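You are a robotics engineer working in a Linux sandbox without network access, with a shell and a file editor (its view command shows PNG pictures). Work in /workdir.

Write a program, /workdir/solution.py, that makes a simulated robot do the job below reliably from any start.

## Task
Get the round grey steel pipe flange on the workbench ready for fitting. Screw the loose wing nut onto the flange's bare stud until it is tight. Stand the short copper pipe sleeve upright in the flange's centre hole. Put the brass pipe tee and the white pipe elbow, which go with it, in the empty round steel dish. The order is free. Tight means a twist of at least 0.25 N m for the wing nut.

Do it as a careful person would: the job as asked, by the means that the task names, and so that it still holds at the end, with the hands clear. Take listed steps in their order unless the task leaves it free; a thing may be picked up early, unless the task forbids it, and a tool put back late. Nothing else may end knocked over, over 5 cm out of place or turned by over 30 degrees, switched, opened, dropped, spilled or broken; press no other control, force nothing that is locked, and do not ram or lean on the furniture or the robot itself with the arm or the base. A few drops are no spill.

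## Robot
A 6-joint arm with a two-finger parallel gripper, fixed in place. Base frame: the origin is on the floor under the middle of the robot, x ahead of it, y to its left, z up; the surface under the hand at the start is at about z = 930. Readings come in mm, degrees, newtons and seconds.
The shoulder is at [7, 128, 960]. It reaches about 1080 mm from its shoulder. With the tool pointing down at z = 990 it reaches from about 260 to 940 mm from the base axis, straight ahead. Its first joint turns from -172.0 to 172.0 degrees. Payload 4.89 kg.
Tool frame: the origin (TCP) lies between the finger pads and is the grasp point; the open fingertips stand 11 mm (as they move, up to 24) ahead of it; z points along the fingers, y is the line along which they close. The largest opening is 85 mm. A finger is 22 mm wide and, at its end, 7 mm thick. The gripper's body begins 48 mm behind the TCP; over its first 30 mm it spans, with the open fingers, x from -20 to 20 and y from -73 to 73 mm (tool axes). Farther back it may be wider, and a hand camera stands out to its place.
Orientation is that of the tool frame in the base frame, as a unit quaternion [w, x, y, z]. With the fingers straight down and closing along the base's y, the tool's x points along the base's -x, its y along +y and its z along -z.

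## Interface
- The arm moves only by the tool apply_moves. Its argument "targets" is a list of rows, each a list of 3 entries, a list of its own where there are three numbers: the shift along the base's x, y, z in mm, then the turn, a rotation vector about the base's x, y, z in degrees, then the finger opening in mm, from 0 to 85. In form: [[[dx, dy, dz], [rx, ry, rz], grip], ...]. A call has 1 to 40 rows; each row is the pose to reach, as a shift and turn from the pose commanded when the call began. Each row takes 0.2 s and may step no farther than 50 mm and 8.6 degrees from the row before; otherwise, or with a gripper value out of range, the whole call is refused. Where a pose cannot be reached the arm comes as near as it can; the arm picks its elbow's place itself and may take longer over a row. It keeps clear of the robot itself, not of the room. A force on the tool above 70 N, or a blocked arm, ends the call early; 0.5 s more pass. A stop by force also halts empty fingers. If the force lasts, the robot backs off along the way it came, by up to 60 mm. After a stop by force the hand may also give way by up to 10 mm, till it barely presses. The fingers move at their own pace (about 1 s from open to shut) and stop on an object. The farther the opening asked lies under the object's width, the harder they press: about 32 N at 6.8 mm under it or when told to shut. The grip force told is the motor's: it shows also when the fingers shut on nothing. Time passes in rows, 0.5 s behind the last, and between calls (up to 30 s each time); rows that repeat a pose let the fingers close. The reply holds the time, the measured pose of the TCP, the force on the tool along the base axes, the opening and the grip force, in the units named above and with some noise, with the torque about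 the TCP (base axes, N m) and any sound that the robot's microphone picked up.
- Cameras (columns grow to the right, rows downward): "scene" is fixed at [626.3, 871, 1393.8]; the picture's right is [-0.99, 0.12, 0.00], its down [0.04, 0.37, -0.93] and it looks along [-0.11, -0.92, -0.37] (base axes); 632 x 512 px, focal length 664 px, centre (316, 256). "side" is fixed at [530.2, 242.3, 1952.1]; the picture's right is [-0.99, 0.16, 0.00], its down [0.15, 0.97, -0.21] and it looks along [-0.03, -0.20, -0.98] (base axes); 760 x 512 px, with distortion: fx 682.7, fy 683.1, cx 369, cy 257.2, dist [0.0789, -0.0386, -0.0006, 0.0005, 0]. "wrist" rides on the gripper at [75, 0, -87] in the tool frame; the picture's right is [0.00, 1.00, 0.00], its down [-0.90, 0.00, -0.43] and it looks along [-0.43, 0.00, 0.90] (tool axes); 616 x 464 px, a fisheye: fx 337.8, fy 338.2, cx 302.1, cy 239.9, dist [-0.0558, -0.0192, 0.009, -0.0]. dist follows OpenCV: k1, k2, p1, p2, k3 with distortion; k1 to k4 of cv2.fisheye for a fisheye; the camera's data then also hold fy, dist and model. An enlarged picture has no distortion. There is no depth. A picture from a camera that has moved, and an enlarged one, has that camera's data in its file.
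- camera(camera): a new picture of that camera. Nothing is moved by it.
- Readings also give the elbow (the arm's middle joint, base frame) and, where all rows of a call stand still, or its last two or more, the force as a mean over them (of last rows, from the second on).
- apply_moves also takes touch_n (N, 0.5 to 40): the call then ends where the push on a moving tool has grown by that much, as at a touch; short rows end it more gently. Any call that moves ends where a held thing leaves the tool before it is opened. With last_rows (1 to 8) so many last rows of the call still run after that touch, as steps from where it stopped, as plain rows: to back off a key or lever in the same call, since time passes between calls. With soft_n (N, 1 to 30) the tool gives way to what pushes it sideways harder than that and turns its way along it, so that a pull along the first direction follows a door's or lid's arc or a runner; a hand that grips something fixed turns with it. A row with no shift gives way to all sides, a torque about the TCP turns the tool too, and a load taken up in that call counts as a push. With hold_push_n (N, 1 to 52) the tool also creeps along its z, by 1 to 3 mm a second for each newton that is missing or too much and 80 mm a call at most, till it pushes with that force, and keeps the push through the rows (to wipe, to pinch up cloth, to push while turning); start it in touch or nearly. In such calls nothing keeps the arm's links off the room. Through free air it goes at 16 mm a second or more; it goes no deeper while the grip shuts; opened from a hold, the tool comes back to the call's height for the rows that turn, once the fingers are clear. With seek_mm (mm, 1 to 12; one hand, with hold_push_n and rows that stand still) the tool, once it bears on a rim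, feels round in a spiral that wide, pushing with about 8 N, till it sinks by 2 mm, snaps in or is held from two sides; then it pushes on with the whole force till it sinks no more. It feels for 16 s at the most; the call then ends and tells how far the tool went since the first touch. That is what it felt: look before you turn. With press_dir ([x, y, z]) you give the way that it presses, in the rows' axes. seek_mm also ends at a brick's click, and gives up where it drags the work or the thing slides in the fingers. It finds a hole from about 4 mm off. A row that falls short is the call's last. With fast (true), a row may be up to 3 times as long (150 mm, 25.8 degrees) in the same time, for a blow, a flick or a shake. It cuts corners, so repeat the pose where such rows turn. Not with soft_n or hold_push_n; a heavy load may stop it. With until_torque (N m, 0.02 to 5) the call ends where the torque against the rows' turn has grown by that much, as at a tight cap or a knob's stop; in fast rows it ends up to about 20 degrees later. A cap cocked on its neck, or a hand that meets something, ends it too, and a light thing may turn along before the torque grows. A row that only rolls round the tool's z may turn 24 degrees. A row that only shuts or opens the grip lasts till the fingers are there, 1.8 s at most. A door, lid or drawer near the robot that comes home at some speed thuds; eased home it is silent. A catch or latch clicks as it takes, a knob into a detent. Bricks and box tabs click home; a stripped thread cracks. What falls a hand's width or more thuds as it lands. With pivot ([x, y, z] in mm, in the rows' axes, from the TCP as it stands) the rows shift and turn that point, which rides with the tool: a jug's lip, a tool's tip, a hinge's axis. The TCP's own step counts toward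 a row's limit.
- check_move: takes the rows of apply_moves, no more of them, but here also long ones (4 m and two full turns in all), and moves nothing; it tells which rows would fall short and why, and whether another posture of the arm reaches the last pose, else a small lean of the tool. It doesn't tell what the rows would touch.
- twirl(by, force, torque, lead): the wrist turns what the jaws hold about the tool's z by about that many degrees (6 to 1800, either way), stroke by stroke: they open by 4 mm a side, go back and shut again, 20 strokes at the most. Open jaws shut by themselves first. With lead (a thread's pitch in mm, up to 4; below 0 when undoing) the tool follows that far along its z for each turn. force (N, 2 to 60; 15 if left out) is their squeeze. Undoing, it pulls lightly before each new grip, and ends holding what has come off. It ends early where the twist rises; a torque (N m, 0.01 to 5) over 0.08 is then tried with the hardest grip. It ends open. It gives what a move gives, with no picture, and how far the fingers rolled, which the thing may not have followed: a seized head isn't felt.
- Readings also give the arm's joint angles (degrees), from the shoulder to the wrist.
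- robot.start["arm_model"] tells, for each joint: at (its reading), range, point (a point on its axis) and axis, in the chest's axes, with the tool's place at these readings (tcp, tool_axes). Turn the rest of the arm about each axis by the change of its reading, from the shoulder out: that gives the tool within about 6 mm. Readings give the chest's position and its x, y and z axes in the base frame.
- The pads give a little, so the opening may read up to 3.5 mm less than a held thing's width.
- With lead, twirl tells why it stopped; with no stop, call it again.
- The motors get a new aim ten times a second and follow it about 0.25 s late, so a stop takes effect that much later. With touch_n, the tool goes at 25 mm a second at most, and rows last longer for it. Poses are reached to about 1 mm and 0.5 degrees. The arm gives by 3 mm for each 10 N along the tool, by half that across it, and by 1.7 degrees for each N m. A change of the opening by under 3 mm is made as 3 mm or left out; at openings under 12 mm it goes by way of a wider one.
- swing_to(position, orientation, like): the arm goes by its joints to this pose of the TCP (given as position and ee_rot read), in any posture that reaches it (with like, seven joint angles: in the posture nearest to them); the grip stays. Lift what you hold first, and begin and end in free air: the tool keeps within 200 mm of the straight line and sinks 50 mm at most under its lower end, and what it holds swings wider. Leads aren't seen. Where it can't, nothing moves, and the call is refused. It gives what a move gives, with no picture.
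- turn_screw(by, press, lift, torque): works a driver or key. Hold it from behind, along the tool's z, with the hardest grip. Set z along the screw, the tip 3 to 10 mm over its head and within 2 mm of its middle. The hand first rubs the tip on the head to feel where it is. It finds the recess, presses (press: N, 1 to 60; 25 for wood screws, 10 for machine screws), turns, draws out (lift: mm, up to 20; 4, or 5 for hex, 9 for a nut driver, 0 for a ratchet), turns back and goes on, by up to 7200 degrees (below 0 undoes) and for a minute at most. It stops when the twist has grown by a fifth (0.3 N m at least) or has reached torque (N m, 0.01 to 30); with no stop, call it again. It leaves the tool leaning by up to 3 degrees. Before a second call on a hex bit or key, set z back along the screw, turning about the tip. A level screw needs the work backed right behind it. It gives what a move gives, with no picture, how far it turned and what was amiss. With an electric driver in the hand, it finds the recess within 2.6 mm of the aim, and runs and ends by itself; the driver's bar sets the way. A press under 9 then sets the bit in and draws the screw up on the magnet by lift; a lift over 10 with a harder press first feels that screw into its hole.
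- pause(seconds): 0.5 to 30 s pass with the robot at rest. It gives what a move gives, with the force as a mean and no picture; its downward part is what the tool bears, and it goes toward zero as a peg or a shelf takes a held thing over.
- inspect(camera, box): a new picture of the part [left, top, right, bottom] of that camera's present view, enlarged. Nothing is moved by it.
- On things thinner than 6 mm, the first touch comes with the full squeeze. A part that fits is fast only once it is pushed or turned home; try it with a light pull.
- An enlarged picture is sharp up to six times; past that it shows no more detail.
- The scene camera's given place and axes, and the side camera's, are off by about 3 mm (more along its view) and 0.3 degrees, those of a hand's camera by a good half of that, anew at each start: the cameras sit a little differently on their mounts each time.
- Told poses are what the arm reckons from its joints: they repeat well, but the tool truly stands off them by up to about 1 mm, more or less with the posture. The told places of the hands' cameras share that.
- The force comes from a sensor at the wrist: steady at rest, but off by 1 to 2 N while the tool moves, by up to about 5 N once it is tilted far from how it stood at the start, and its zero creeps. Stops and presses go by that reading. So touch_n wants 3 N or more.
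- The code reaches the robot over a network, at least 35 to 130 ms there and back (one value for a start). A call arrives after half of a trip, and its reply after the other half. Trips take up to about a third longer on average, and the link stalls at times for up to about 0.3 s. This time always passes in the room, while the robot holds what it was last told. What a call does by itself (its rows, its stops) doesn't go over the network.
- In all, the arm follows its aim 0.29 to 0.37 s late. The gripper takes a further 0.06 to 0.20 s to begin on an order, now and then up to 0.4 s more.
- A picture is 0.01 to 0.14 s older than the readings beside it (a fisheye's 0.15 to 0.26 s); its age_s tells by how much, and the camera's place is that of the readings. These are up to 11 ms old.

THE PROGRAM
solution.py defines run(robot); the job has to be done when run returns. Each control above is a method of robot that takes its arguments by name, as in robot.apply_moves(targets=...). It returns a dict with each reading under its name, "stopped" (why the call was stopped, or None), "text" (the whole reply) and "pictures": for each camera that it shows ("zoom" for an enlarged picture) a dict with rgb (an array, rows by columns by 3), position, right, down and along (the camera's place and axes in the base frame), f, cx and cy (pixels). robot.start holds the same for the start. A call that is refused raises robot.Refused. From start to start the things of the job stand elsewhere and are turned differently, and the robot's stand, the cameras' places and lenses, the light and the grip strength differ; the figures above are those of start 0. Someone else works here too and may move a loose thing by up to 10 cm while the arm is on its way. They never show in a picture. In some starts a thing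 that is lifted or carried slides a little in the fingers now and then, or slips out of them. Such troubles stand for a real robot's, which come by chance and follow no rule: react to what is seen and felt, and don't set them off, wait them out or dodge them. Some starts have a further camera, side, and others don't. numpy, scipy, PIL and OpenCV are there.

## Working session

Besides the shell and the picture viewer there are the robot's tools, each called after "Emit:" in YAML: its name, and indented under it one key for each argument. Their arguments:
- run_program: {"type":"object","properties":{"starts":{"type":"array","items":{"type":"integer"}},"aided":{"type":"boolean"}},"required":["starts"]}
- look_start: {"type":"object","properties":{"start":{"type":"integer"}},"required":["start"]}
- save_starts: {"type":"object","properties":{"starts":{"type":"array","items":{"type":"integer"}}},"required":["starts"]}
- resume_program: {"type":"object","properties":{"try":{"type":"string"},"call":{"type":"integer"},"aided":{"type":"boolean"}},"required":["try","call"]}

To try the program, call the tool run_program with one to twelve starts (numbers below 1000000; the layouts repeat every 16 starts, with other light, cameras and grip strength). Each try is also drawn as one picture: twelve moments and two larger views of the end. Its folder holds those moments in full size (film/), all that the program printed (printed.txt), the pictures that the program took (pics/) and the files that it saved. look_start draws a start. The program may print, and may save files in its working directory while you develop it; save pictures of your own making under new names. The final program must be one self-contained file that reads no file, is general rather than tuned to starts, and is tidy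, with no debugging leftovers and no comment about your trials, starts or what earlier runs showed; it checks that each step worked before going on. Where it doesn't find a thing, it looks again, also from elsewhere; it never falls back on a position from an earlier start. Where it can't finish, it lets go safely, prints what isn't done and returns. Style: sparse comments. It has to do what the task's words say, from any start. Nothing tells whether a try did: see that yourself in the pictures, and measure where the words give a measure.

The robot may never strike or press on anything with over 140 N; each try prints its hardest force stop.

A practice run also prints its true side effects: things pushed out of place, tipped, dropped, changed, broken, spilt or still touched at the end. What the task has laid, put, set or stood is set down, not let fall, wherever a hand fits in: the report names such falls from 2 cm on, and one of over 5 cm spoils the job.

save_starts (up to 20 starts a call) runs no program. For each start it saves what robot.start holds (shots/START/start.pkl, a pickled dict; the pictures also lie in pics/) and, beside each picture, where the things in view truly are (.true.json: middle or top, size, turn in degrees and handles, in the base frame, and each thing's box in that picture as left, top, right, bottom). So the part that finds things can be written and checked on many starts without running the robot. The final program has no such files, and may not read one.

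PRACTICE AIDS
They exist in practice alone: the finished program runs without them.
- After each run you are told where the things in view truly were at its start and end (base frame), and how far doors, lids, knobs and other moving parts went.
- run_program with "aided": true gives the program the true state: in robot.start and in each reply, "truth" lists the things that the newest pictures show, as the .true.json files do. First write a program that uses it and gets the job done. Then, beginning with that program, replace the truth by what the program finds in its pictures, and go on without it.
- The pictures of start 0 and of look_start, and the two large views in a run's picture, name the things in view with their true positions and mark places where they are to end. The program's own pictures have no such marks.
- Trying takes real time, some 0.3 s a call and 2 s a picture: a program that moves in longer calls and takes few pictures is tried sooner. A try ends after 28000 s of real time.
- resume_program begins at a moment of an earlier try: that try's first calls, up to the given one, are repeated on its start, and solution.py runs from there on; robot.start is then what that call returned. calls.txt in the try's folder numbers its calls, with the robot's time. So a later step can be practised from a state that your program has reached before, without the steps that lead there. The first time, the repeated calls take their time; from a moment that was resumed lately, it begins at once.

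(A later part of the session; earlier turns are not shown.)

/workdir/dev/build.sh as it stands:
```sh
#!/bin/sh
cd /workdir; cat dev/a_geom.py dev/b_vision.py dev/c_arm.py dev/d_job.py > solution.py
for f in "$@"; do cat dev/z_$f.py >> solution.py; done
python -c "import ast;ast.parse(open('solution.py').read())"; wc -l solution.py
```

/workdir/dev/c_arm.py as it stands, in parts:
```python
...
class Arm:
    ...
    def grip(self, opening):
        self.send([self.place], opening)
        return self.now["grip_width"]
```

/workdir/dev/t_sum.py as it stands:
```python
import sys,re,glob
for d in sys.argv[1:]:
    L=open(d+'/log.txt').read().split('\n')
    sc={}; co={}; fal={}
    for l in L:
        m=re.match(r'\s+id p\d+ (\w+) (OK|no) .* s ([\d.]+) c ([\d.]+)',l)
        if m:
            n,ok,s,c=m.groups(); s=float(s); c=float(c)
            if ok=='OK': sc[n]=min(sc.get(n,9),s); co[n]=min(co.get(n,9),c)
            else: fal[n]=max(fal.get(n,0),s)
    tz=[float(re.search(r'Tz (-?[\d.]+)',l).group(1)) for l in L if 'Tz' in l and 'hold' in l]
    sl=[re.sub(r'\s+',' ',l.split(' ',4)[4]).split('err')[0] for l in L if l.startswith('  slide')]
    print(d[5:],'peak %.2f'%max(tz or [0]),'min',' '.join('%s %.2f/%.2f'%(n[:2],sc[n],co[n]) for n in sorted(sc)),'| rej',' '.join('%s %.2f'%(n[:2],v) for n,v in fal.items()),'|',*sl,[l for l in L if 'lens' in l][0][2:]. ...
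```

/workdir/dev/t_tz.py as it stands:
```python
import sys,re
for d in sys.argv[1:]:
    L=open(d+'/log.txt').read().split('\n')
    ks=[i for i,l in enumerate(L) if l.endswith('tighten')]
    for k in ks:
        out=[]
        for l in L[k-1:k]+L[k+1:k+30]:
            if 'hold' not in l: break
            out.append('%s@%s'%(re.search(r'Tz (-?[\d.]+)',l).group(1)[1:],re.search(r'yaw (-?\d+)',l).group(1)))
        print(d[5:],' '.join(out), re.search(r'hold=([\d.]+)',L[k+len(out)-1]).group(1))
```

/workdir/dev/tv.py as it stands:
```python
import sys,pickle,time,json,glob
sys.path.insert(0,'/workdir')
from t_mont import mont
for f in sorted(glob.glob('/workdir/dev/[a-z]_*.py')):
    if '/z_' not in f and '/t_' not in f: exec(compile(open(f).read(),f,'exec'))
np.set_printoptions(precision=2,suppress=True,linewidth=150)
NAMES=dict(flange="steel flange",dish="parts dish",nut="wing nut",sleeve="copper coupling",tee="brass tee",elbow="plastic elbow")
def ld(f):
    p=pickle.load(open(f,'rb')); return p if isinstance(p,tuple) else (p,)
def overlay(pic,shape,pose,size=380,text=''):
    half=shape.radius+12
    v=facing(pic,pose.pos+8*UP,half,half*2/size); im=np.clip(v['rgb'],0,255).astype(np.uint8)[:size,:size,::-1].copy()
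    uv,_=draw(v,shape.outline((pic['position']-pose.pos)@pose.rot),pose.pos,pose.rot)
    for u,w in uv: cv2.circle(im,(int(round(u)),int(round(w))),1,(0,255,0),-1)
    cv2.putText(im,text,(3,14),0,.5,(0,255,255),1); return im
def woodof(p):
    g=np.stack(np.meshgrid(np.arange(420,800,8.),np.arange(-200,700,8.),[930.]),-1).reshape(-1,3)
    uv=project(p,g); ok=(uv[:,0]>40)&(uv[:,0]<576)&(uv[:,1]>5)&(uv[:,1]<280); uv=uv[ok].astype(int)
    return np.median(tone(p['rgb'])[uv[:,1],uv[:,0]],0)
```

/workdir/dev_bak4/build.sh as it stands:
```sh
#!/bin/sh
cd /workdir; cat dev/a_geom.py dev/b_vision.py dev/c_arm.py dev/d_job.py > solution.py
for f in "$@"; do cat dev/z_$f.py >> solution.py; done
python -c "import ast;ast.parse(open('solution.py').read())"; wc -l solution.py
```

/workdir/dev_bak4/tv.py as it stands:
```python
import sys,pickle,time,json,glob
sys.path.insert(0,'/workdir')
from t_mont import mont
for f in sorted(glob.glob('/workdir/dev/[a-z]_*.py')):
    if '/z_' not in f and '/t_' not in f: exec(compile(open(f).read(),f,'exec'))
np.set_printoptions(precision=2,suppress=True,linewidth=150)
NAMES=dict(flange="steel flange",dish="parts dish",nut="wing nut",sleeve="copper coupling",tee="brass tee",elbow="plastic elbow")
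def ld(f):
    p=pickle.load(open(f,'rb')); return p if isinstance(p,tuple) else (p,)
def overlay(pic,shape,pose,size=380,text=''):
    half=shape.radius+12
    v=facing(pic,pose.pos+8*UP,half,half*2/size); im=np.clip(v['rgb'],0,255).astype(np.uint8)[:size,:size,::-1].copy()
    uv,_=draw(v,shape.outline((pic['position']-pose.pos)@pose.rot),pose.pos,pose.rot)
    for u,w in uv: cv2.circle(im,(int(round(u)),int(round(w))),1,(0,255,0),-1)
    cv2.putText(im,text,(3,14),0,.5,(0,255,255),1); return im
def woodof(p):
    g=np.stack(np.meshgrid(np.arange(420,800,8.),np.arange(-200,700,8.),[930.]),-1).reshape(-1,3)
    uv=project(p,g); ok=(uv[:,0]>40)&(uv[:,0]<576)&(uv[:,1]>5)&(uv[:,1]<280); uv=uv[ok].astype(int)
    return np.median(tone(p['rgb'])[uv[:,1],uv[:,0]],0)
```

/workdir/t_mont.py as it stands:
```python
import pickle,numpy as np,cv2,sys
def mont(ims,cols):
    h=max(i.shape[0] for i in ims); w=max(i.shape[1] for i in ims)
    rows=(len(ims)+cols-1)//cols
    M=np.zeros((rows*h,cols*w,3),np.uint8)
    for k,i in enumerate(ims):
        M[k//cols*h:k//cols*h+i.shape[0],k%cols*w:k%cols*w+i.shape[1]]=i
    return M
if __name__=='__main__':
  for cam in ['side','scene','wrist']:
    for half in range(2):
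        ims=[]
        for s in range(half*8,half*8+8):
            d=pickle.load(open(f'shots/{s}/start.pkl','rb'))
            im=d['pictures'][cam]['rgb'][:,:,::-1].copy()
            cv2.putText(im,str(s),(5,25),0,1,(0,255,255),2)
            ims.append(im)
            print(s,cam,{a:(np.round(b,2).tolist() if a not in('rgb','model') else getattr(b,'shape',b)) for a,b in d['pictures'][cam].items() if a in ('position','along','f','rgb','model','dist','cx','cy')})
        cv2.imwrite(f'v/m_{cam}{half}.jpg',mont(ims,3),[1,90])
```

Emit:
run_program:
  starts: [100,101,102,103,104,105,106,107]
  aided: true

```text
start 100: the program ran to its end; ended at 456 s after 218 calls; force stops 0; side effects: none; picture: runs/027_start100/film.png
truly, at the start (base frame, mm): steel flange middle [712.0, 253.0, 950.0], turned -138.0 degrees; copper coupling middle [502.0, 295.0, 940.0], turned -162.0 degrees; plastic elbow middle [426.0, -76.0, 940.0], turned 58.0 degrees; parts dish middle [910.0, 20.0, 946.0], turned 180.0 degrees; brass tee middle [502.0, 464.0, 938.0], turned -121.0 degrees; drafting lamp post middle [437.0, -220.0, 1198.0], turned to 0.0 degrees (shut -60.0, open 60.0); drafting lamp switch middle [425.0, -172.0, 960.0], turned to -0.0 degrees (shut 0.0, open 50.0); joint compound pail bail middle [625.0, -493.0, 1177.0], turned to -0.0 degrees (shut 0.0, open 248.0)
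truly, at the end (base frame, mm): steel flange middle [712.0, 253.0, 950.0], turned -139.0 degrees; copper coupling middle [711.0, 253.0, 940.0], turned -143.0 degrees; plastic elbow middle [906.0, 2.0, 945.0], turned 129.0 degrees; parts dish middle [909.0, 21.0, 946.0], turned 178.0 degrees; brass tee middle [905.0, 38.0, 942.0], turned 120.0 degrees; bulb tester switch middle [839.0, 280.0, 958.0], turned to -0.0 degrees (shut 0.0, open 50.0); wing nut middle [739.0, 277.0, 955.0], turned -140.0 degrees; bulb tester middle [910.0, 280.0, 986.0], turned -90.0 degrees; wing nut middle [684.0, 230.0, 955.0], turned -139.0 degrees; bulb tester plug middle [1051.0, 200.0, 1168.0], turned -90.0 degrees; bulb tester cord middle [1020.0, 206.0, 1012.0]; cross-head screwdriver middle [730.0, 460.0, 942.0], turned -85.0 degrees; light bulb middle [1010.0, 80.0, 989.0], turned 180.0 degrees; bulb stand middle [1010.0, 80.0, 952.0], turned 180.0 degrees; water pump pliers middle [749.0, -51.0, 938.0], turned -120.0 degrees; cordless screwdriver bit middle [991.0, 540.0, 964.0], turned to -0.0 degrees (shut 0.0, open 360.0)
truly, parts that move: drafting lamp post turns from -60 (shut) to 60 (open) degrees: 0 at the start, 0 to 0 on the way, 0 at the end; drafting lamp switch turns from 0 (shut) to 50 (open) degrees: -0 at the start, -0 to -0 on the way, -0 at the end; joint compound pail bail turns from 0 (shut) to 248 (open) degrees: -0 at the start, -0 to -0 on the way, -0 at the end; bulb tester switch turns from 0 (shut) to 50 (open) degrees: -0 at the start, -0 to -0 on the way, -0 at the end; right wood screw slides from 0 (shut) to 20 (open) mm: 0 at the start, 0 to 0 on the way, 0 at the end; middle wood screw slides from 0 (shut) to 20 (open) mm: 0 at the start, 0 to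 0 on the way, 0 at the end; left wood screw slides from 0 (shut) to 20 (open) mm: 0 at the start, 0 to 0 on the way, 0 at the end; cordless screwdriver bit turns from 0 (shut) to 360 (open) degrees: -0 at the start, -0 to -0 on the way, -0 at the end
All done.

start 101: the program ran to its end; ended at 450 s after 213 calls; force stops 0; side effects: none; picture: runs/027_start101/film.png
truly, at the start (base frame, mm): steel flange middle [704.0, 234.0, 950.0], turned -64.0 degrees; copper coupling middle [372.0, 217.0, 940.0], turned 72.0 degrees; plastic elbow middle [377.0, 123.0, 940.0], turned -94.0 degrees; parts dish middle [860.0, 20.0, 946.0], turned -180.0 degrees; brass tee middle [535.0, 556.0, 938.0], turned -161.0 degrees; drafting lamp post middle [387.0, -220.0, 1198.0], turned to 0.0 degrees (shut -60.0, open 60.0); drafting lamp switch middle [375.0, -171.0, 960.0], turned to -0.0 degrees (shut 0.0, open 50.0); water pump pliers middle [699.0, -51.0, 938.0], turned -120.0 degrees; wing nut middle [540.0, 250.0, 940.0], turned -180.0 degrees; wing nut middle [720.0, 202.0, 955.0], turned -64.0 degrees; lid middle [900.0, -160.0, 1064.0], turned -100.0 degrees
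truly, at the end (base frame, mm): steel flange middle [703.0, 234.0, 950.0], turned -66.0 degrees; copper coupling middle [703.0, 234.0, 940.0], turned 13.0 degrees; plastic elbow middle [860.0, 39.0, 944.0], turned -46.0 degrees; parts dish middle [859.0, 20.0, 946.0], turned 180.0 degrees; brass tee middle [852.0, 4.0, 942.0], turned 52.0 degrees; wing nut middle [718.0, 201.0, 955.0], turned -66.0 degrees; water pump pliers middle [699.0, -51.0, 938.0], turned -120.0 degrees; wing nut middle [689.0, 267.0, 955.0], turned -66.0 degrees; bulb tester switch middle [788.0, 280.0, 958.0], turned to -0.0 degrees (shut 0.0, open 50.0); bulb tester middle [860.0, 280.0, 986.0], turned -90.0 degrees; bulb tester plug middle [1001.0, 200.0, 1168.0], turned -90.0 degrees; light bulb middle [960.0, 80.0, 989.0], turned 180.0 degrees; lid middle [900.0, -160.0, 1064.0], turned -100.0 degrees; bulb tester cord middle [969.0, 206.0, 1012.0]; drafting lamp post middle [387.0, -220.0, 1198.0], turned to 0.0 degrees (shut -60.0, open 60.0); bulb stand middle [960.0, 80.0, 952.0], turned -180.0 degrees
truly, parts that move: drafting lamp post turns from -60 (shut) to 60 (open) degrees: 0 at the start, 0 to 0 on the way, 0 at the end; drafting lamp switch turns from 0 (shut) to 50 (open) degrees: -0 at the start, -0 to -0 on the way, -0 at the end; bulb tester switch turns from 0 (shut) to 50 (open) degrees: -0 at the start, -0 to -0 on the way, -0 at the end; right wood screw slides from 0 (shut) to 20 (open) mm: 0 at the start, 0 to 0 on the way, 0 at the end; middle wood screw slides from 0 (shut) to 20 (open) mm: 0 at the start, 0 to 0 on the way, 0 at the end; left wood screw slides from 0 (shut) to 20 (open) mm: 0 at the start, 0 to 0 on the way, 0 at the end; cordless screwdriver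 bit turns from 0 (shut) to 360 (open) degrees: -0 at the start, -0 to -0 on the way, -0 at the end; right nail slides from 0 (shut) to 26 (open) mm: 0 at the start, 0 to 0 on the way, 0 at the end
All done.

start 102: the program ran to its end; ended at 389 s after 208 calls; force stops 0; side effects: none; picture: runs/027_start102/film.png
truly, at the start (base frame, mm): steel flange middle [690.0, 159.0, 950.0], turned 70.0 degrees; copper coupling middle [437.0, 99.0, 940.0], turned -66.0 degrees; plastic elbow middle [423.0, -22.0, 940.0], turned 127.0 degrees; parts dish middle [860.0, 20.0, 946.0], turned 180.0 degrees; brass tee middle [494.0, 190.0, 938.0], turned -141.0 degrees; wing nut middle [540.0, 250.0, 940.0], turned 180.0 degrees; wing nut middle [703.0, 192.0, 955.0], turned 70.0 degrees; water pump pliers middle [699.0, -51.0, 938.0], turned -120.0 degrees; drafting lamp post middle [387.0, -220.0, 1198.0], turned to 0.0 degrees (shut -60.0, open 60.0); bulb tester switch middle [789.0, 280.0, 958.0], turned to -0.0 degrees (shut 0.0, open 50.0); drafting lamp switch middle [375.0, -172.0, 960.0], turned to -0.0 degrees (shut 0.0, open 50.0); bulb tester middle [860.0, 280.0, 986.0], turned -90.0 degrees
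truly, at the end (base frame, mm): steel flange middle [690.0, 159.0, 950.0], turned 68.0 degrees; copper coupling middle [690.0, 158.0, 940.0], turned -7.0 degrees; plastic elbow middle [860.0, 3.0, 944.0], turned 137.0 degrees; parts dish middle [860.0, 22.0, 946.0], turned -179.0 degrees; brass tee middle [864.0, 38.0, 942.0], turned -123.0 degrees; wing nut middle [676.0, 125.0, 955.0], turned 68.0 degrees; light bulb middle [960.0, 80.0, 989.0], turned 180.0 degrees; wing nut middle [704.0, 192.0, 955.0], turned 68.0 degrees; bulb tester cord middle [970.0, 206.0, 1012.0]; bulb tester switch middle [789.0, 280.0, 958.0], turned to -0.0 degrees (shut 0.0, open 50.0); bulb tester middle [860.0, 280.0, 986.0], turned -90.0 degrees; water pump pliers middle [699.0, -51.0, 938.0], turned -120.0 degrees; bulb stand middle [960.0, 80.0, 952.0], turned 180.0 degrees; lid middle [900.0, -160.0, 1064.0], turned -100.0 degrees; lid middle [1000.0, -130.0, 1064.0], turned -100.0 degrees; glass jar middle [900.0, -160.0, 999.0], turned -100.0 degrees
truly, parts that move: drafting lamp post turns from -60 (shut) to 60 (open) degrees: 0 at the start, 0 to 0 on the way, 0 at the end; bulb tester switch turns from 0 (shut) to 50 (open) degrees: -0 at the start, -0 to -0 on the way, -0 at the end; drafting lamp switch turns from 0 (shut) to 50 (open) degrees: -0 at the start, -0 to -0 on the way, -0 at the end; right wood screw slides from 0 (shut) to 20 (open) mm: 0 at the start, 0 to 0 on the way, 0 at the end; middle wood screw slides from 0 (shut) to 20 (open) mm: 0 at the start, 0 to 0 on the way, 0 at the end; left wood screw slides from 0 (shut) to 20 (open) mm: 0 at the start, 0 to 0 on the way, 0 at the end; right nail slides from 0 (shut) to 26 (open) mm: 0 at the start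, 0 to 0 on the way, 0 at the end; cordless screwdriver bit turns from 0 (shut) to 360 (open) degrees: -0 at the start, -0 to -0 on the way, -0 at the end
All done.

start 103: the program ran to its end; ended at 798 s after 396 calls; force stops 0; side effects: none; picture: runs/027_start103/film.png
truly, at the start (base frame, mm): steel flange middle [691.0, 213.0, 950.0], turned -44.0 degrees; copper coupling middle [518.0, 32.0, 940.0], turned 102.0 degrees; plastic elbow middle [378.0, -59.0, 940.0], turned 6.0 degrees; parts dish middle [864.0, 39.0, 946.0], turned 93.0 degrees; brass tee middle [485.0, 263.0, 938.0], turned -68.0 degrees
truly, at the end (base frame, mm): steel flange middle [691.0, 213.0, 950.0], turned -45.0 degrees; copper coupling middle [691.0, 213.0, 940.0], turned 103.0 degrees; plastic elbow middle [876.0, 35.0, 951.0], turned -131.0 degrees; parts dish middle [863.0, 38.0, 946.0], turned 93.0 degrees; brass tee middle [854.0, 27.0, 942.0], turned -31.0 degrees; bulb tester plug middle [1001.0, 200.0, 1168.0], turned -90.0 degrees; bulb tester switch middle [788.0, 280.0, 958.0], turned to -0.0 degrees (shut 0.0, open 50.0); bulb tester middle [860.0, 280.0, 986.0], turned -90.0 degrees; wing nut middle [717.0, 188.0, 955.0], turned -45.0 degrees; wing nut middle [665.0, 239.0, 956.0], turned -39.0 degrees; bulb tester cord middle [969.0, 206.0, 1012.0]; light bulb middle [960.0, 80.0, 989.0], turned 180.0 degrees; bulb stand middle [960.0, 80.0, 952.0], turned -180.0 degrees; cross-head screwdriver middle [680.0, 460.0, 942.0], turned -85.0 degrees; cordless screwdriver bit middle [941.0, 540.0, 964.0], turned to -0.0 degrees (shut 0.0, open 360.0); water pump pliers middle [699.0, -51.0, 938.0], turned -120.0 degrees
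truly, parts that move: drafting lamp post turns from -60 (shut) to 60 (open) degrees: 0 at the start, 0 to 0 on the way, 0 at the end; drafting lamp switch turns from 0 (shut) to 50 (open) degrees: -0 at the start, -0 to -0 on the way, -0 at the end; bulb tester switch turns from 0 (shut) to 50 (open) degrees: -0 at the start, -0 to -0 on the way, -0 at the end; right wood screw slides from 0 (shut) to 20 (open) mm: 0 at the start, 0 to 0 on the way, 0 at the end; middle wood screw slides from 0 (shut) to 20 (open) mm: 0 at the start, 0 to 0 on the way, 0 at the end; left wood screw slides from 0 (shut) to 20 (open) mm: 0 at the start, 0 to 0 on the way, 0 at the end; cordless screwdriver bit turns from 0 (shut) to 360 (open) degrees: -0 at the start, -0 to -0 on the way, -0 at the end; right nail slides from 0 (shut) to 26 (open) mm: 0 at the start, 0 to 0 on the way, 0 at the end
Setback: the elbow slipped out.
Setback: the fingers met something beside the elbow.
Setback: the fingers met something beside the elbow.
Setback: the fingers met something beside the elbow.
Setback: the fingers met something beside the elbow.
Setback: the fingers met something beside the elbow.
Setback: the fingers met something beside the elbow.
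Setback: the fingers met something beside the elbow.
Setback: the fingers met something beside the elbow.
Setback: the fingers met something beside the elbow.
Setback: the sleeve was not gripped properly.
Setback: the fingers met something beside the elbow.
All done.

start 104: the program ran to its end; ended at 434 s after 220 calls; force stops 0; side effects: none; picture: runs/027_start104/film.png
truly, at the start (base frame, mm): steel flange middle [478.0, 205.0, 950.0], turned 79.0 degrees; copper coupling middle [719.0, 329.0, 940.0], turned -89.0 degrees; plastic elbow middle [619.0, 256.0, 940.0], turned -87.0 degrees; parts dish middle [860.0, 70.0, 946.0], turned -180.0 degrees; brass tee middle [613.0, 360.0, 938.0], turned -103.0 degrees; drafting lamp post middle [387.0, -170.0, 1198.0], turned to 0.0 degrees (shut -60.0, open 60.0); water pump pliers middle [699.0, -1.0, 938.0], turned -120.0 degrees; drafting lamp switch middle [375.0, -121.0, 960.0], turned to -0.0 degrees (shut 0.0, open 50.0); wing nut middle [485.0, 240.0, 955.0], turned 79.0 degrees; lid middle [900.0, -110.0, 1064.0], turned -100.0 degrees; wing nut middle [540.0, 300.0, 940.0], turned -180.0 degrees; glass jar middle [900.0, -110.0, 999.0], turned -100.0 degrees; drafting lamp cord middle [735.0, -307.0, 955.0]; joint compound pail bail middle [575.0, -443.0, 1177.0], turned to -0.0 degrees (shut 0.0, open 248.0)
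truly, at the end (base frame, mm): steel flange middle [478.0, 205.0, 950.0], turned 78.0 degrees; copper coupling middle [479.0, 205.0, 940.0], turned 45.0 degrees; plastic elbow middle [861.0, 87.0, 944.0], turned -43.0 degrees; parts dish middle [861.0, 68.0, 946.0], turned -180.0 degrees; brass tee middle [868.0, 51.0, 944.0], turned -55.0 degrees; wing nut middle [486.0, 240.0, 955.0], turned 78.0 degrees; wing nut middle [470.0, 170.0, 955.0], turned 78.0 degrees; bulb tester switch middle [788.0, 330.0, 958.0], turned to -0.0 degrees (shut 0.0, open 50.0); water pump pliers middle [699.0, -1.0, 938.0], turned -120.0 degrees; cross-head screwdriver middle [680.0, 510.0, 942.0], turned -85.0 degrees; bulb tester middle [860.0, 330.0, 986.0], turned -90.0 degrees; drafting lamp post middle [387.0, -170.0, 1198.0], turned to 0.0 degrees (shut -60.0, open 60.0)
truly, parts that move: drafting lamp post turns from -60 (shut) to 60 (open) degrees: 0 at the start, 0 to 0 on the way, 0 at the end; drafting lamp switch turns from 0 (shut) to 50 (open) degrees: -0 at the start, -0 to -0 on the way, -0 at the end; joint compound pail bail turns from 0 (shut) to 248 (open) degrees: -0 at the start, -0 to -0 on the way, -0 at the end; bulb tester switch turns from 0 (shut) to 50 (open) degrees: -0 at the start, -0 to -0 on the way, -0 at the end; right wood screw slides from 0 (shut) to 20 (open) mm: 0 at the start, 0 to 0 on the way, 0 at the end; middle wood screw slides from 0 (shut) to 20 (open) mm: 0 at the start, 0 to 0 on the way, 0 at the end; left wood screw slides from 0 (shut) to 20 (open) mm: 0 at the start, 0 to 0 on the way, 0 at the end; cordless screwdriver bit turns from 0 (shut) to 360 (open) degrees: -0 at the start, -0 to -0 on the way, -0 at the end
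Setback: the elbow has moved.
All done.

start 105: the program ran to its end; ended at 446 s after 221 calls; force stops 1, the hardest at 70 N; side effects: none; picture: runs/027_start105/film.png
truly, at the start (base frame, mm): steel flange middle [702.0, 208.0, 950.0], turned -70.0 degrees; copper coupling middle [693.0, 310.0, 940.0], turned -27.0 degrees; plastic elbow middle [547.0, -128.0, 940.0], turned 109.0 degrees; parts dish middle [855.0, 85.0, 946.0], turned -92.0 degrees; brass tee middle [563.0, 557.0, 938.0], turned -64.0 degrees; wing nut middle [540.0, 250.0, 940.0], turned -180.0 degrees
truly, at the end (base frame, mm): steel flange middle [701.0, 208.0, 950.0], turned -72.0 degrees; copper coupling middle [701.0, 208.0, 940.0], turned -109.0 degrees; plastic elbow middle [856.0, 67.0, 944.0], turned 138.0 degrees; parts dish middle [855.0, 85.0, 946.0], turned -92.0 degrees; brass tee middle [862.0, 103.0, 944.0], turned -123.0 degrees; bulb tester plug middle [1001.0, 200.0, 1168.0], turned -90.0 degrees; wing nut middle [712.0, 174.0, 955.0], turned -72.0 degrees; light bulb middle [960.0, 80.0, 989.0], turned 180.0 degrees; bulb tester cord middle [969.0, 206.0, 1012.0]; wing nut middle [690.0, 242.0, 955.0], turned -72.0 degrees; bulb tester switch middle [788.0, 280.0, 958.0], turned to -0.0 degrees (shut 0.0, open 50.0); bulb tester middle [860.0, 280.0, 986.0], turned -90.0 degrees; water pump pliers middle [699.0, -51.0, 938.0], turned -120.0 degrees; bulb stand middle [960.0, 80.0, 952.0], turned -180.0 degrees; lid middle [900.0, -160.0, 1064.0], turned -100.0 degrees; lid middle [1000.0, -130.0, 1064.0], turned -100.0 degrees
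truly, parts that move: drafting lamp post turns from -60 (shut) to 60 (open) degrees: 0 at the start, 0 to 0 on the way, 0 at the end; drafting lamp switch turns from 0 (shut) to 50 (open) degrees: -0 at the start, -0 to -0 on the way, -0 at the end; bulb tester switch turns from 0 (shut) to 50 (open) degrees: -0 at the start, -0 to -0 on the way, -0 at the end; right wood screw slides from 0 (shut) to 20 (open) mm: 0 at the start, 0 to 0 on the way, 0 at the end; middle wood screw slides from 0 (shut) to 20 (open) mm: 0 at the start, 0 to 0 on the way, 0 at the end; left wood screw slides from 0 (shut) to 20 (open) mm: 0 at the start, 0 to 0 on the way, 0 at the end; cordless screwdriver bit turns from 0 (shut) to 360 (open) degrees: -0 at the start, -0 to -0 on the way, -0 at the end; right nail slides from 0 (shut) to 26 (open) mm: 0 at the start, 0 to 0 on the way, 0 at the end
Setback: the elbow has moved.
All done.

start 106: the program ran to its end; ended at 426 s after 213 calls; force stops 0; side effects: none; picture: runs/027_start106/film.png
truly, at the start (base frame, mm): steel flange middle [695.0, 217.0, 950.0], turned 136.0 degrees; copper coupling middle [420.0, -35.0, 940.0], turned -38.0 degrees; plastic elbow middle [457.0, 229.0, 940.0], turned 88.0 degrees; parts dish middle [855.0, 44.0, 946.0], turned -1.0 degrees; brass tee middle [396.0, 227.0, 938.0], turned 81.0 degrees; wing nut middle [540.0, 250.0, 940.0], turned 180.0 degrees; wing nut middle [669.0, 242.0, 955.0], turned 136.0 degrees
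truly, at the end (base frame, mm): steel flange middle [696.0, 217.0, 950.0], turned 135.0 degrees; copper coupling middle [695.0, 218.0, 940.0], turned -78.0 degrees; plastic elbow middle [857.0, 27.0, 944.0], turned 139.0 degrees; parts dish middle [856.0, 46.0, 946.0], turned 1.0 degrees; brass tee middle [860.0, 62.0, 942.0], turned -124.0 degrees; wing nut middle [721.0, 192.0, 955.0], turned 176.0 degrees; light bulb middle [960.0, 80.0, 989.0], turned 180.0 degrees; bulb tester cord middle [970.0, 206.0, 1012.0]; bulb tester switch middle [789.0, 280.0, 958.0], turned to -0.0 degrees (shut 0.0, open 50.0); bulb tester middle [860.0, 280.0, 986.0], turned -90.0 degrees; wing nut middle [670.0, 243.0, 955.0], turned 135.0 degrees; water pump pliers middle [699.0, -51.0, 938.0], turned -120.0 degrees; bulb stand middle [960.0, 80.0, 952.0], turned 180.0 degrees; lid middle [900.0, -160.0, 1064.0], turned -100.0 degrees; lid middle [1000.0, -130.0, 1064.0], turned -100.0 degrees; glass jar middle [900.0, -160.0, 999.0], turned -100.0 degrees
truly, parts that move: drafting lamp post turns from -60 (shut) to 60 (open) degrees: 0 at the start, 0 to 0 on the way, 0 at the end; drafting lamp switch turns from 0 (shut) to 50 (open) degrees: -0 at the start, -0 to -0 on the way, -0 at the end; bulb tester switch turns from 0 (shut) to 50 (open) degrees: -0 at the start, -0 to -0 on the way, -0 at the end; right wood screw slides from 0 (shut) to 20 (open) mm: 0 at the start, 0 to 0 on the way, 0 at the end; middle wood screw slides from 0 (shut) to 20 (open) mm: 0 at the start, 0 to 0 on the way, 0 at the end; left wood screw slides from 0 (shut) to 20 (open) mm: 0 at the start, 0 to 0 on the way, 0 at the end; right nail slides from 0 (shut) to 26 (open) mm: 0 at the start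, 0 to 0 on the way, 0 at the end; cordless screwdriver bit turns from 0 (shut) to 360 (open) degrees: -0 at the start, -0 to -0 on the way, -0 at the end
All done.

start 107: the program ran to its end; ended at 450 s after 228 calls; force stops 0; side effects: none; picture: runs/027_start107/film.png
truly, at the start (base frame, mm): steel flange middle [753.0, 318.0, 950.0], turned 156.0 degrees; copper coupling middle [530.0, 368.0, 940.0], turned 19.0 degrees; plastic elbow middle [524.0, 138.0, 940.0], turned -175.0 degrees; parts dish middle [917.0, 17.0, 946.0], turned -160.0 degrees; brass tee middle [618.0, 636.0, 938.0], turned -175.0 degrees; wing nut middle [590.0, 300.0, 940.0], turned 180.0 degrees; wing nut middle [720.0, 332.0, 955.0], turned 156.0 degrees; drafting lamp post middle [437.0, -170.0, 1198.0], turned to 0.0 degrees (shut -60.0, open 60.0); water pump pliers middle [749.0, -1.0, 938.0], turned -120.0 degrees; drafting lamp switch middle [425.0, -122.0, 960.0], turned to -0.0 degrees (shut 0.0, open 50.0); bulb tester switch middle [839.0, 330.0, 958.0], turned to -0.0 degrees (shut 0.0, open 50.0)
truly, at the end (base frame, mm): steel flange middle [754.0, 318.0, 950.0], turned 155.0 degrees; copper coupling middle [754.0, 318.0, 940.0], turned -27.0 degrees; plastic elbow middle [916.0, 0.0, 944.0], turned 137.0 degrees; parts dish middle [916.0, 19.0, 946.0], turned -159.0 degrees; brass tee middle [906.0, 36.0, 948.0], turned 120.0 degrees; wing nut middle [786.0, 303.0, 955.0], turned -124.0 degrees; bulb tester switch middle [839.0, 330.0, 958.0], turned to -0.0 degrees (shut 0.0, open 50.0); wing nut middle [721.0, 333.0, 955.0], turned 155.0 degrees; bulb tester middle [910.0, 330.0, 986.0], turned -90.0 degrees; bulb tester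 plug middle [1051.0, 250.0, 1168.0], turned -90.0 degrees; bulb tester cord middle [1020.0, 256.0, 1012.0]; bench light switch middle [1040.0, 450.0, 1234.0], turned to -0.0 degrees (shut 0.0, open 50.0); light bulb middle [1010.0, 130.0, 989.0], turned 180.0 degrees; water pump pliers middle [749.0, -1.0, 938.0], turned -120.0 degrees; bulb stand middle [1010.0, 130.0, 952.0], turned 180.0 degrees; cross-head screwdriver middle [730.0, 510.0, 942.0], turned -85.0 degrees
truly, parts that move: drafting lamp post turns from -60 (shut) to 60 (open) degrees: 0 at the start, 0 to 0 on the way, 0 at the end; drafting lamp switch turns from 0 (shut) to 50 (open) degrees: -0 at the start, -0 to -0 on the way, -0 at the end; bulb tester switch turns from 0 (shut) to 50 (open) degrees: -0 at the start, -0 to -0 on the way, -0 at the end; right wood screw slides from 0 (shut) to 20 (open) mm: 0 at the start, 0 to 0 on the way, 0 at the end; middle wood screw slides from 0 (shut) to 20 (open) mm: 0 at the start, 0 to 0 on the way, 0 at the end; left wood screw slides from 0 (shut) to 20 (open) mm: 0 at the start, 0 to 0 on the way, 0 at the end; cordless screwdriver bit turns from 0 (shut) to 360 (open) degrees: -0 at the start, -0 to -0 on the way, -0 at the end; bench light switch turns from 0 (shut) to 50 (open) degrees: -0 at the start, -0 to -0 on the way, -0 at the end
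Setback: the elbow has moved.
All done.
```

```bash
cd /workdir && python dev/t_tz.py runs/027*; python dev/t_sum.py runs/027* | cut -c1-150; grep -n "tighten" -A16 runs/027_start105/log.txt | cut -c1-170; grep -v " no \[" runs/027_start103/log.txt | cut -c1-170 | sed -n '/stow elbow/,$p' | grep -v "dish OK\|!! stow\|stow elbow" | head -42
```

```text
027_start100 .00@44 .02@59 .08@56 .10@53 .26@51 .29@48 .31@45 .37@42 .50@39 .45@36 .50@33 .48@30 .76@28 .18@28 0.05@30 46.0
027_start101 .20@-63 0.01@-49 .19@-51 .17@-54 .20@-57 .30@-60 .27@-63 .37@-66 .43@-69 .45@-72 .46@-75 .50@-78 .52@-81 .71@-83 .43@-82 .39@-80 .25@-78 .05@-77 42.0
027_start100 peak 0.76 min di 0.64/0.84 el 0.56/0.54 fl 0.58/0.82 nu 0.58/0.84 sl 0.75/0.73 te 0.78/0.68 | rej nu 0.22 di 0.26 | [-0.4 -0.2 26.7] pitc
027_start101 peak 0.71 min di 0.60/0.88 el 0.56/0.40 fl 0.60/0.58 nu 0.52/0.53 sl 0.71/0.55 te 0.75/0.70 | rej  | [-0.2 0.3 27.6] pitch -0.1 s 0.64  [
027_start102 peak 0.74 min di 0.60/0.81 el 0.55/0.60 fl 0.66/0.50 nu 0.56/0.52 sl 0.74/0.72 te 0.76/0.80 | rej  | [-0.2 -0.5 26.5] pitch 0.1 s 0.54  [
027_start103 peak 0.58 min di 0.74/0.74 el 0.42/0.25 fl 0.66/0.56 nu 0.56/0.52 sl 0.69/0.71 te 0.78/0.64 | rej el 0.37 | [-0.4 0.6 26.2] pitch -0.1 s 
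027_start104 peak 0.70 min di 0.63/0.66 el 0.58/0.39 fl 0.71/0.52 nu 0.61/0.42 sl 0.72/0.69 te 0.68/0.95 | rej di 0.33 el 0.10 | [-1.2 0.2 28.9] pitch
027_start105 peak 0.66 min di 0.61/0.81 el 0.54/0.67 fl 0.66/0.56 nu 0.52/0.50 sl 0.76/0.64 te 0.62/0.97 | rej el 0.19 | [ 0.6 -0.5 26.6] pitch 0.1 s 
027_start106 peak 0.76 min di 0.64/0.80 el 0.51/0.56 fl 0.64/0.86 nu 0.58/0.51 sl 0.75/0.85 te 0.76/0.88 | rej  | [-0.4 0.6 27.8] pitch 0.6 s 0.49  [ 
027_start107 peak 0.74 min di 0.70/0.80 el 0.56/0.63 fl 0.65/0.79 nu 0.56/0.59 sl 0.74/0.95 te 0.51/0.94 | rej nu 0.25 di 0.28 el 0.12 | [ 0.1 -0.1 26
84:#160 t351 tighten
85-   #163 t355 hold=42.0 [688.9 241.7 980.6] F [-5.9 -0.9 35.7] Tz -0.02 w 7.5  yaw -52 
86-   #164 t356 hold=42.0 [689.  241.7 980.5] F [-7.2 -1.  41.8] Tz 0.11 w 7.5  yaw -55 
87-   #165 t357 hold=42.0 [688.9 241.7 980.5] F [-7.3 -0.6 42.2] Tz 0.14 w 7.5  yaw -58 
88-   #166 t358 hold=42.0 [688.9 241.8 980.4] F [-10.4  -0.9  42.4] Tz 0.16 w 7.5  yaw -61 
89-   #167 t360 hold=42.0 [688.9 241.8 980.4] F [-7.6 -0.9 42.8] Tz 0.32 w 7.5  yaw -64 
90-   #168 t361 hold=42.0 [688.9 241.9 980.4] F [-6.7 -0.9 40.4] Tz 0.34 w 7.5  yaw -67 
91-   #169 t362 hold=42.0 [688.9 241.9 980.4] F [-10.5  -1.7  42.8] Tz 0.45 w 8.0  yaw -69 
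92-   #170 t363 hold=42.0 [688.9 241.9 980.3] F [-7.4 -1.3 42.2] Tz 0.52 w 8.0  yaw -72 
93-   #171 t364 hold=42.0 [689.  241.8 980.3] F [-9.7 -1.7 42.4] Tz 0.54 w 8.0  yaw -75 
94-   #172 t366 hold=42.0 [689.  241.9 980.3] F [-7.1 -1.4 42.2] Tz 0.57 w 8.0  yaw -78 
95-   #173 t367 hold=42.0 [689.  241.9 980.3] F [-7.8 -1.2 42.3] Tz 0.56 w 8.0  yaw -81 
96-   #174 t368 hold=42.0 [689.6 242.  980.3] F [-6.6 -1.7 41.4] Tz 0.66 w 8.8  yaw -84 
97-   #175 t369 hold=42.0 [689.6 242.  980.3] F [-7.1 -1.5 41.7] Tz 0.19 w 8.0  yaw -83 
98-   #176 t371 hold=42.0 [689.6 241.9 980.3] F [-6.9 -2.  41.9] Tz -0.04 w 7.5  yaw -81 
99-  id p049 flange OK [700.9 208.  930. ] yaw -72 up 1.00 s 0.71 c 0.96 err [-0.1  0. ] tilt 0
100-  id p050 nut OK [690.1 242.2 945. ] yaw 108 up 1.00 s 0.52 c 0.99 err [0.1 0.2] tilt 0
  id p025 elbow OK [376.  -59.3 940.1] yaw 96 up 1.00 s 0.72 c 0.91 err [-2.  -0.3] tilt 0
#44 t79 pick elbow
  grasp (array([381.6, -63.9, 957.4,  50.7,   0. ]), 27.0, 0) 0.1s
  id p026 elbow OK [376.2 -58.8 940.1] yaw 95 up 1.00 s 0.65 c 0.87 err [-1.8  0.2] tilt 0
  dish place [863.5  46.  960.2   0.    0. ] [-0.2  8. ] 0.5s
   #51 t93  [ 521.8  109.9 1004.4] F [-0.1 -0.3  1. ] Tz -0.02 w 0.0 R 12: the held thing left the tool; the commanded  yaw 50 
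  id p032 elbow OK [508.   27.8 940.1] yaw -13 up 1.00 s 0.53 c 0.82 err [ 0.  -0.2] tilt 159
  id p033 elbow OK [508.4  27.  940.1] yaw -8 up 1.00 s 0.46 c 0.77 err [ 0.4 -1. ] tilt 159
#64 t113 pick elbow
  grasp (array([502.6,  22.7, 957.4, -53.1,   0. ]), 27.0, 0) 0.1s
  id p034 elbow OK [508.7  27.4 940.1] yaw -13 up 1.00 s 0.43 c 0.79 err [ 0.7 -0.6] tilt 159
   #68 t121 touc=5 [502.2  23.6 972.6] F [-0.5 -0.6  1.3] Tz -0.03 w 40.7 R 5: touch yaw -58 
  !! pick the fingers met something beside the elbow
  id p036 elbow OK [509.6  27.3 940.1] yaw -9 up 1.00 s 0.46 c 0.77 err [ 1.6 -0.7] tilt 157
#73 t131 pick elbow
#73 t131 search_tumbled elbow
  id p038 elbow OK [508.8  27.6 942.3] yaw -12 up 0.93 s 0.72 c 0.77 err [ 0.8 -0.4] tilt 157
  grasp (array([499.7,  45.4, 960.3,  77.9,   0. ]), 20.4, 0) 0.1s
  id p039 elbow OK [508.8  27.6 942.3] yaw -12 up 0.93 s 0.65 c 0.73 err [ 0.8 -0.4] tilt 157
   #81 t174 touc=5 [500.3  45.1 973.4] F [ 0.1  0.  -0.3] Tz -0.02 w 34.3 R 5: touch yaw 78 
  !! pick the fingers met something beside the elbow
  id p041 elbow OK [508.1  26.6 942.3] yaw -13 up 0.93 s 0.66 c 0.77 err [ 1.1 -0.4] tilt 159
#86 t185 pick elbow
  grasp (array([502.6,  22.8, 956.9, 124.3,   0. ]), 27.0, 0) 0.1s
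  id p042 elbow OK [507.7  26.6 942.3] yaw -13 up 0.93 s 0.64 c 0.68 err [ 0.7 -0.4] tilt 159
   #90 t193 touc=5 [502.6  22.8 972.7] F [-0.8  0.2  0.5] Tz -0.01 w 41.1 R 4: touch yaw 124 
  !! pick the fingers met something beside the elbow
  id p044 elbow OK [508.   26.7 942.3] yaw -13 up 0.93 s 0.68 c 0.78 err [-0.  -0.3] tilt 159
#95 t208 pick elbow
  grasp (array([500.7,  25.4, 956.6, -55.7,  10. ]), 27.0, 10) 0.1s
  id p045 elbow OK [508.5  26.5 942.3] yaw -13 up 0.93 s 0.67 c 0.79 err [ 0.5 -0.5] tilt 159
   #99 t216 touc=5 [500.6  27.4 972.3] F [ 0.1 -0.2  1.8] Tz -0.01 w 41.6 R 5: touch yaw -56 
  !! pick the fingers met something beside the elbow
  id p047 elbow OK [508.8  27.  942.3] yaw -13 up 0.93 s 0.71 c 0.76 err [ 0.8 -0. ] tilt 158
#104 t225 pick elbow
  grasp (array([ 500.1,   45. ,  960.3, -103.3,    0. ]), 20.4, 0) 0.1s
  id p048 elbow OK [509.   26.  942.3] yaw -13 up 0.93 s 0.54 c 0.64 err [ 1. -1.] tilt 158
   #108 t234 touc=5 [501.5  43.8 973.4] F [-1.   0.3  1.2] Tz 0.01 w 34.8 R 5: touch yaw -104 
  !! pick the fingers met something beside the elbow
  id p050 elbow OK [506.6  26.1 942.3] yaw -13 up 0.93 s 0.60 c 0.76 err [0.6 0.1] tilt 161
#113 t243 pick elbow
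  grasp (array([516.6,  11.5, 961.3,  -9.2,  10. ]), 20.4, 10) 0.1sTraceback (most recent call last):
  File "/workdir/dev/t_tz.py", line 10, in <module>
    print(d[5:],' '.join(out), re.search(r'hold=([\d.]+)',L[k+len(out)-1]).group(1))
                               ^^^^^^^^^^^^^^^^^^^^^^^^^^^^^^^^^^^^^^^^^^^^^^^^^
AttributeError: 'NoneType' object has no attribute 'group'
```

```bash
cd /workdir && grep -n "force" runs/027_start105/log.txt | grep -v "touch" | cut -c1-200; grep -n "force" -B8 runs/027_start105/log.txt | cut -c1-170 | head -30;  grep -v " no \[" runs/027_start103/log.txt | cut -c1-170 | grep "elbow OK\|touch yaw\|dish place" | tail -8; python - <<'E'
exec(open('dev/tv.py').read())
ims=[]
for f in ['runs/027_start103/p033.pkl','runs/027_start103/p038.pkl','runs/027_start103/p042.pkl']:
    p=ld(f)[0]; ims.append(cv2.resize(p['rgb'][:,:,::-1],(400,400)))
cv2.imwrite('v/a.png',np.hstack(ims))
E
```

```text
26:   #60 t111  [ 478.2 -141.7  958.7] F [0.  0.5 2.4] Tz 0.00 w 26.5 R 1: the force on the tool passed its limit at 70  yaw -21 
18-#47 t82 stow elbow
19-  id p027 dish OK [854.6  85.1 930. ] yaw 0 up 1.00 s 0.77 c 1.00 err [-0.4  0.1] tilt 0
20-  id p028 elbow no [ 550.9 -114.7  940.1] yaw -89 up 1.00 s 0.11 c 0.00
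21-  id p030 elbow OK [ 476.5 -148.3  940.1] yaw -156 up 1.00 s 0.63 c 0.79 err [-0.5 -0.3] tilt 0
22-  id p031 elbow OK [ 476.8 -147.4  940.1] yaw -156 up 1.00 s 0.69 c 0.82 err [-0.2  0.6] tilt 0
23-#55 t98 pick elbow
24-  grasp (array([ 476.6, -139.6,  957. ,  -21.1,   10. ]), 27.0, 10) 0.1s
25-  id p032 elbow OK [ 477.8 -148.6  940.1] yaw -156 up 1.00 s 0.66 c 0.80 err [ 0.8 -0.6] tilt 0
26:   #60 t111  [ 478.2 -141.7  958.7] F [0.  0.5 2.4] Tz 0.00 w 26.5 R 1: the force on the tool passed its limit at 70  yaw -21 
  id p087 elbow OK [496.8  16.1 940.1] yaw -9 up 1.00 s 0.60 c 0.84 err [ 0.8 -0.9] tilt 180
  id p088 elbow OK [496.7  15.3 940.1] yaw -9 up 1.00 s 0.53 c 0.77 err [ 0.7 -1.7] tilt 180
   #296 t630 touc=5 [487.   33.4 971. ] F [-0.2 -0.2  1.6] Tz 0.01 w 35.2 R 5: touch yaw 81 
  id p090 elbow OK [496.5  15.7 940.1] yaw -10 up 1.00 s 0.61 c 0.85 err [ 0.5 -0.3] tilt 180
  id p091 elbow OK [496.   16.3 940.1] yaw -11 up 1.00 s 0.55 c 0.85 err [-0.   0.3] tilt 180
  dish place [873.   28.7 972.7   0.   -6. ] [10.6 -8.1] 1.1s
   #311 t665 touc=4 [873.   29.1 973.7] F [ 0.6 -0.6  1.2] Tz 0.00 w 30.8 R 10: touch yaw -0 
  id p145 elbow OK [873.8  35.8 948.4] yaw 49 up 0.96 s 0.42 c 0.25 err [-2.2  0.8] tilt 146
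```

View /workdir/v/a.png

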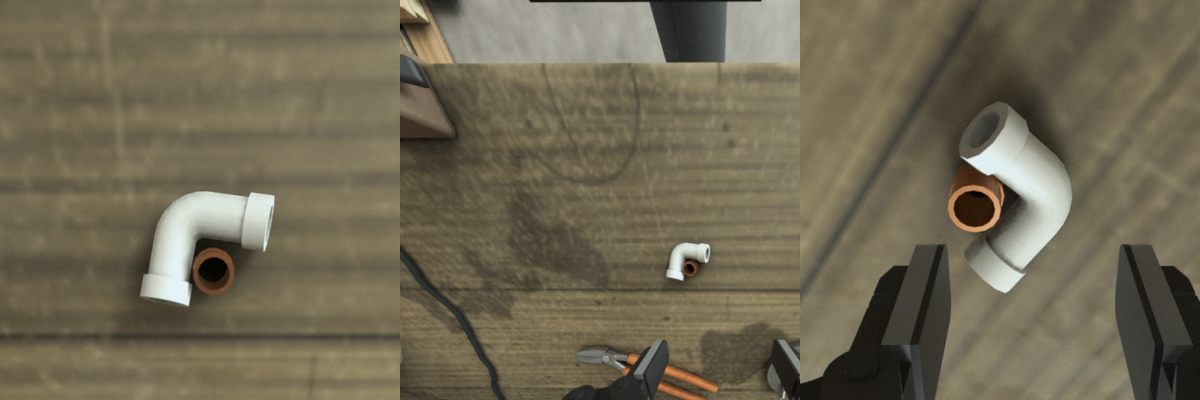

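```bash
cd /workdir && sed -n 55,63p runs/027_start105/calls.txt; cat > dev/z_undo.py <<'E'


def run(robot):
    print(robot.start["text"])
    arm = Arm(robot)
    for w in (36, 32, 29, 0):
        arm.grip(w); print(w, arm.now["text"].replace("\n", " | ")[:330])
    p = robot.camera(camera="wrist")["pictures"]["wrist"]
    q = robot.inspect(camera="scene", box=[300, 150, 480, 300])["pictures"]["zoom"]
    cv2.imwrite("both.png", np.hstack([p["rgb"], cv2.resize(q["rgb"], (560, 464))])[:, :, ::-1])
E
dev/build.sh debug undo
```

```text
55 98.4 s inspect
56 105.9 s apply_moves
57 106.0 s inspect
58 107.4 s apply_moves
59 109.6 s apply_moves
60 110.8 s apply_moves
61 112.2 s apply_moves
62 119.9 s apply_moves
63 119.9 s inspect
1250 solution.py
```

Emit:
resume_program:
  try: "027_start105"
  call: 59
  aided: true

```text
start 105: the program ran to its end; ended at 114 s after 6 calls; force stops 0; side effects: plastic elbow is still touched; picture: runs/028_start105/film.png
truly, at the start (base frame, mm): steel flange middle [702.0, 208.0, 950.0], turned -70.0 degrees; copper coupling middle [693.0, 310.0, 940.0], turned -27.0 degrees; plastic elbow middle [547.0, -128.0, 940.0], turned 109.0 degrees; parts dish middle [855.0, 85.0, 946.0], turned -92.0 degrees; brass tee middle [563.0, 557.0, 938.0], turned -64.0 degrees; wing nut middle [540.0, 250.0, 940.0], turned -180.0 degrees
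truly, at the end (base frame, mm): steel flange middle [702.0, 208.0, 950.0], turned -70.0 degrees; copper coupling middle [693.0, 310.0, 940.0], turned -27.0 degrees; plastic elbow middle [479.0, -148.0, 941.0], turned 111.0 degrees; parts dish middle [855.0, 85.0, 946.0], turned -92.0 degrees; brass tee middle [563.0, 557.0, 938.0], turned -64.0 degrees; drafting lamp switch middle [375.0, -171.0, 960.0], turned to -0.0 degrees (shut 0.0, open 50.0); water pump pliers middle [699.0, -51.0, 938.0], turned -120.0 degrees; drafting lamp post middle [387.0, -220.0, 1198.0], turned to 0.0 degrees (shut -60.0, open 60.0); drafting lamp cord middle [735.0, -357.0, 955.0]; wing nut middle [714.0, 174.0, 955.0], turned -70.0 degrees; wing nut middle [540.0, 250.0, 940.0], turned -180.0 degrees; glass jar middle [900.0, -160.0, 999.0], turned -100.0 degrees; joint compound pail bail middle [575.0, -493.0, 1177.0], turned to -0.0 degrees (shut 0.0, open 248.0); lid middle [900.0, -160.0, 1064.0], turned -100.0 degrees
truly, parts that move: drafting lamp post turns from -60 (shut) to 60 (open) degrees: 0 at the start, 0 to 0 on the way, 0 at the end; drafting lamp switch turns from 0 (shut) to 50 (open) degrees: -0 at the start, -0 to -0 on the way, -0 at the end; bulb tester switch turns from 0 (shut) to 50 (open) degrees: -0 at the start, -0 to -0 on the way, -0 at the end; right wood screw slides from 0 (shut) to 20 (open) mm: 0 at the start, 0 to 0 on the way, 0 at the end; middle wood screw slides from 0 (shut) to 20 (open) mm: 0 at the start, 0 to 0 on the way, 0 at the end; left wood screw slides from 0 (shut) to 20 (open) mm: 0 at the start, 0 to 0 on the way, 0 at the end; cordless screwdriver bit turns from 0 (shut) to 360 (open) degrees: -0 at the start, -0 to -0 on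 the way, -0 at the end; right nail slides from 0 (shut) to 26 (open) mm: 0 at the start, 0 to 0 on the way, 0 at the end
time_s: 109.6
position: [477.8, -141.0, 956.9]
ee_rot: [0.086, 0.183, 0.979, -0.017]
force: [-0.2, -0.2, 0.0]
mean force: [-0.13, 0.09, -0.09]
torque: [0.06, -0.05, 0.02]
grip_width: 41.2
grasp_force: 0.0
joint angles: [-38.0, -8.0, 0.0, 129.1, 130.8, 87.2, -16.5]
elbow: [18.1, 42.3, 1381.0]
joints allow a turn about the tool's z of: [190.0, -150.0]
chest position: [-0.1, -0.0, 960.2]
chest axes: [[1.0, 0.0, 0.0], [0.0, 1.0, 0.0], [0.0, 0.0, 1.0]]
36 time_s: 111.0 | position: [477.8, -141.0, 956.9] | ee_rot: [0.086, 0.183, 0.979, -0.017] | force: [-0.2, 0.1, 0.1] | torque: [0.02, -0.05, 0.02] | grip_width: 36.5 | grasp_force: 0.1 | joint angles: [-38.0, -8.0, 0.0, 129.1, 130.8, 87.2, -16.5] | elbow: [18.1, 42.3, 1381.0] | joints allow a turn about the tool's z of: [190.0, -1
32 time_s: 112.1 | position: [477.8, -141.0, 956.9] | ee_rot: [0.086, 0.183, 0.979, -0.017] | force: [-0.3, 0.4, 0.1] | mean force: [-0.29, 0.2, -0.01] | torque: [-0.03, -0.06, 0.01] | grip_width: 32.5 | grasp_force: 0.1 | joint angles: [-38.0, -8.0, 0.0, 129.1, 130.8, 87.2, -16.5] | elbow: [18.1, 42.3, 1381.0] | joints allow a tur
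29 time_s: 112.9 | position: [477.7, -140.8, 957.1] | ee_rot: [0.086, 0.183, 0.979, -0.015] | force: [-0.4, 0.4, -0.3] | mean force: [-0.44, 0.1, 0.02] | torque: [-0.03, -0.06, 0.02] | grip_width: 30.5 | grasp_force: 22.9 | joint angles: [-38.1, -8.0, 0.0, 129.0, 130.5, 87.0, -16.6] | elbow: [18.1, 42.3, 1381.0] | joints allow a tu
0 time_s: 114.0 | position: [477.8, -140.5, 958.6] | ee_rot: [0.086, 0.183, 0.979, -0.016] | force: [-0.1, -0.1, 3.0] | mean force: [-0.35, 0.17, 0.2] | torque: [-0.05, 0.01, 0.04] | grip_width: 26.5 | grasp_force: 44.1 | joint angles: [-38.0, -8.1, 0.0, 128.9, 130.4, 87.1, -16.6] | elbow: [17.1, 42.1, 1380.9] | joints allow a tur
```

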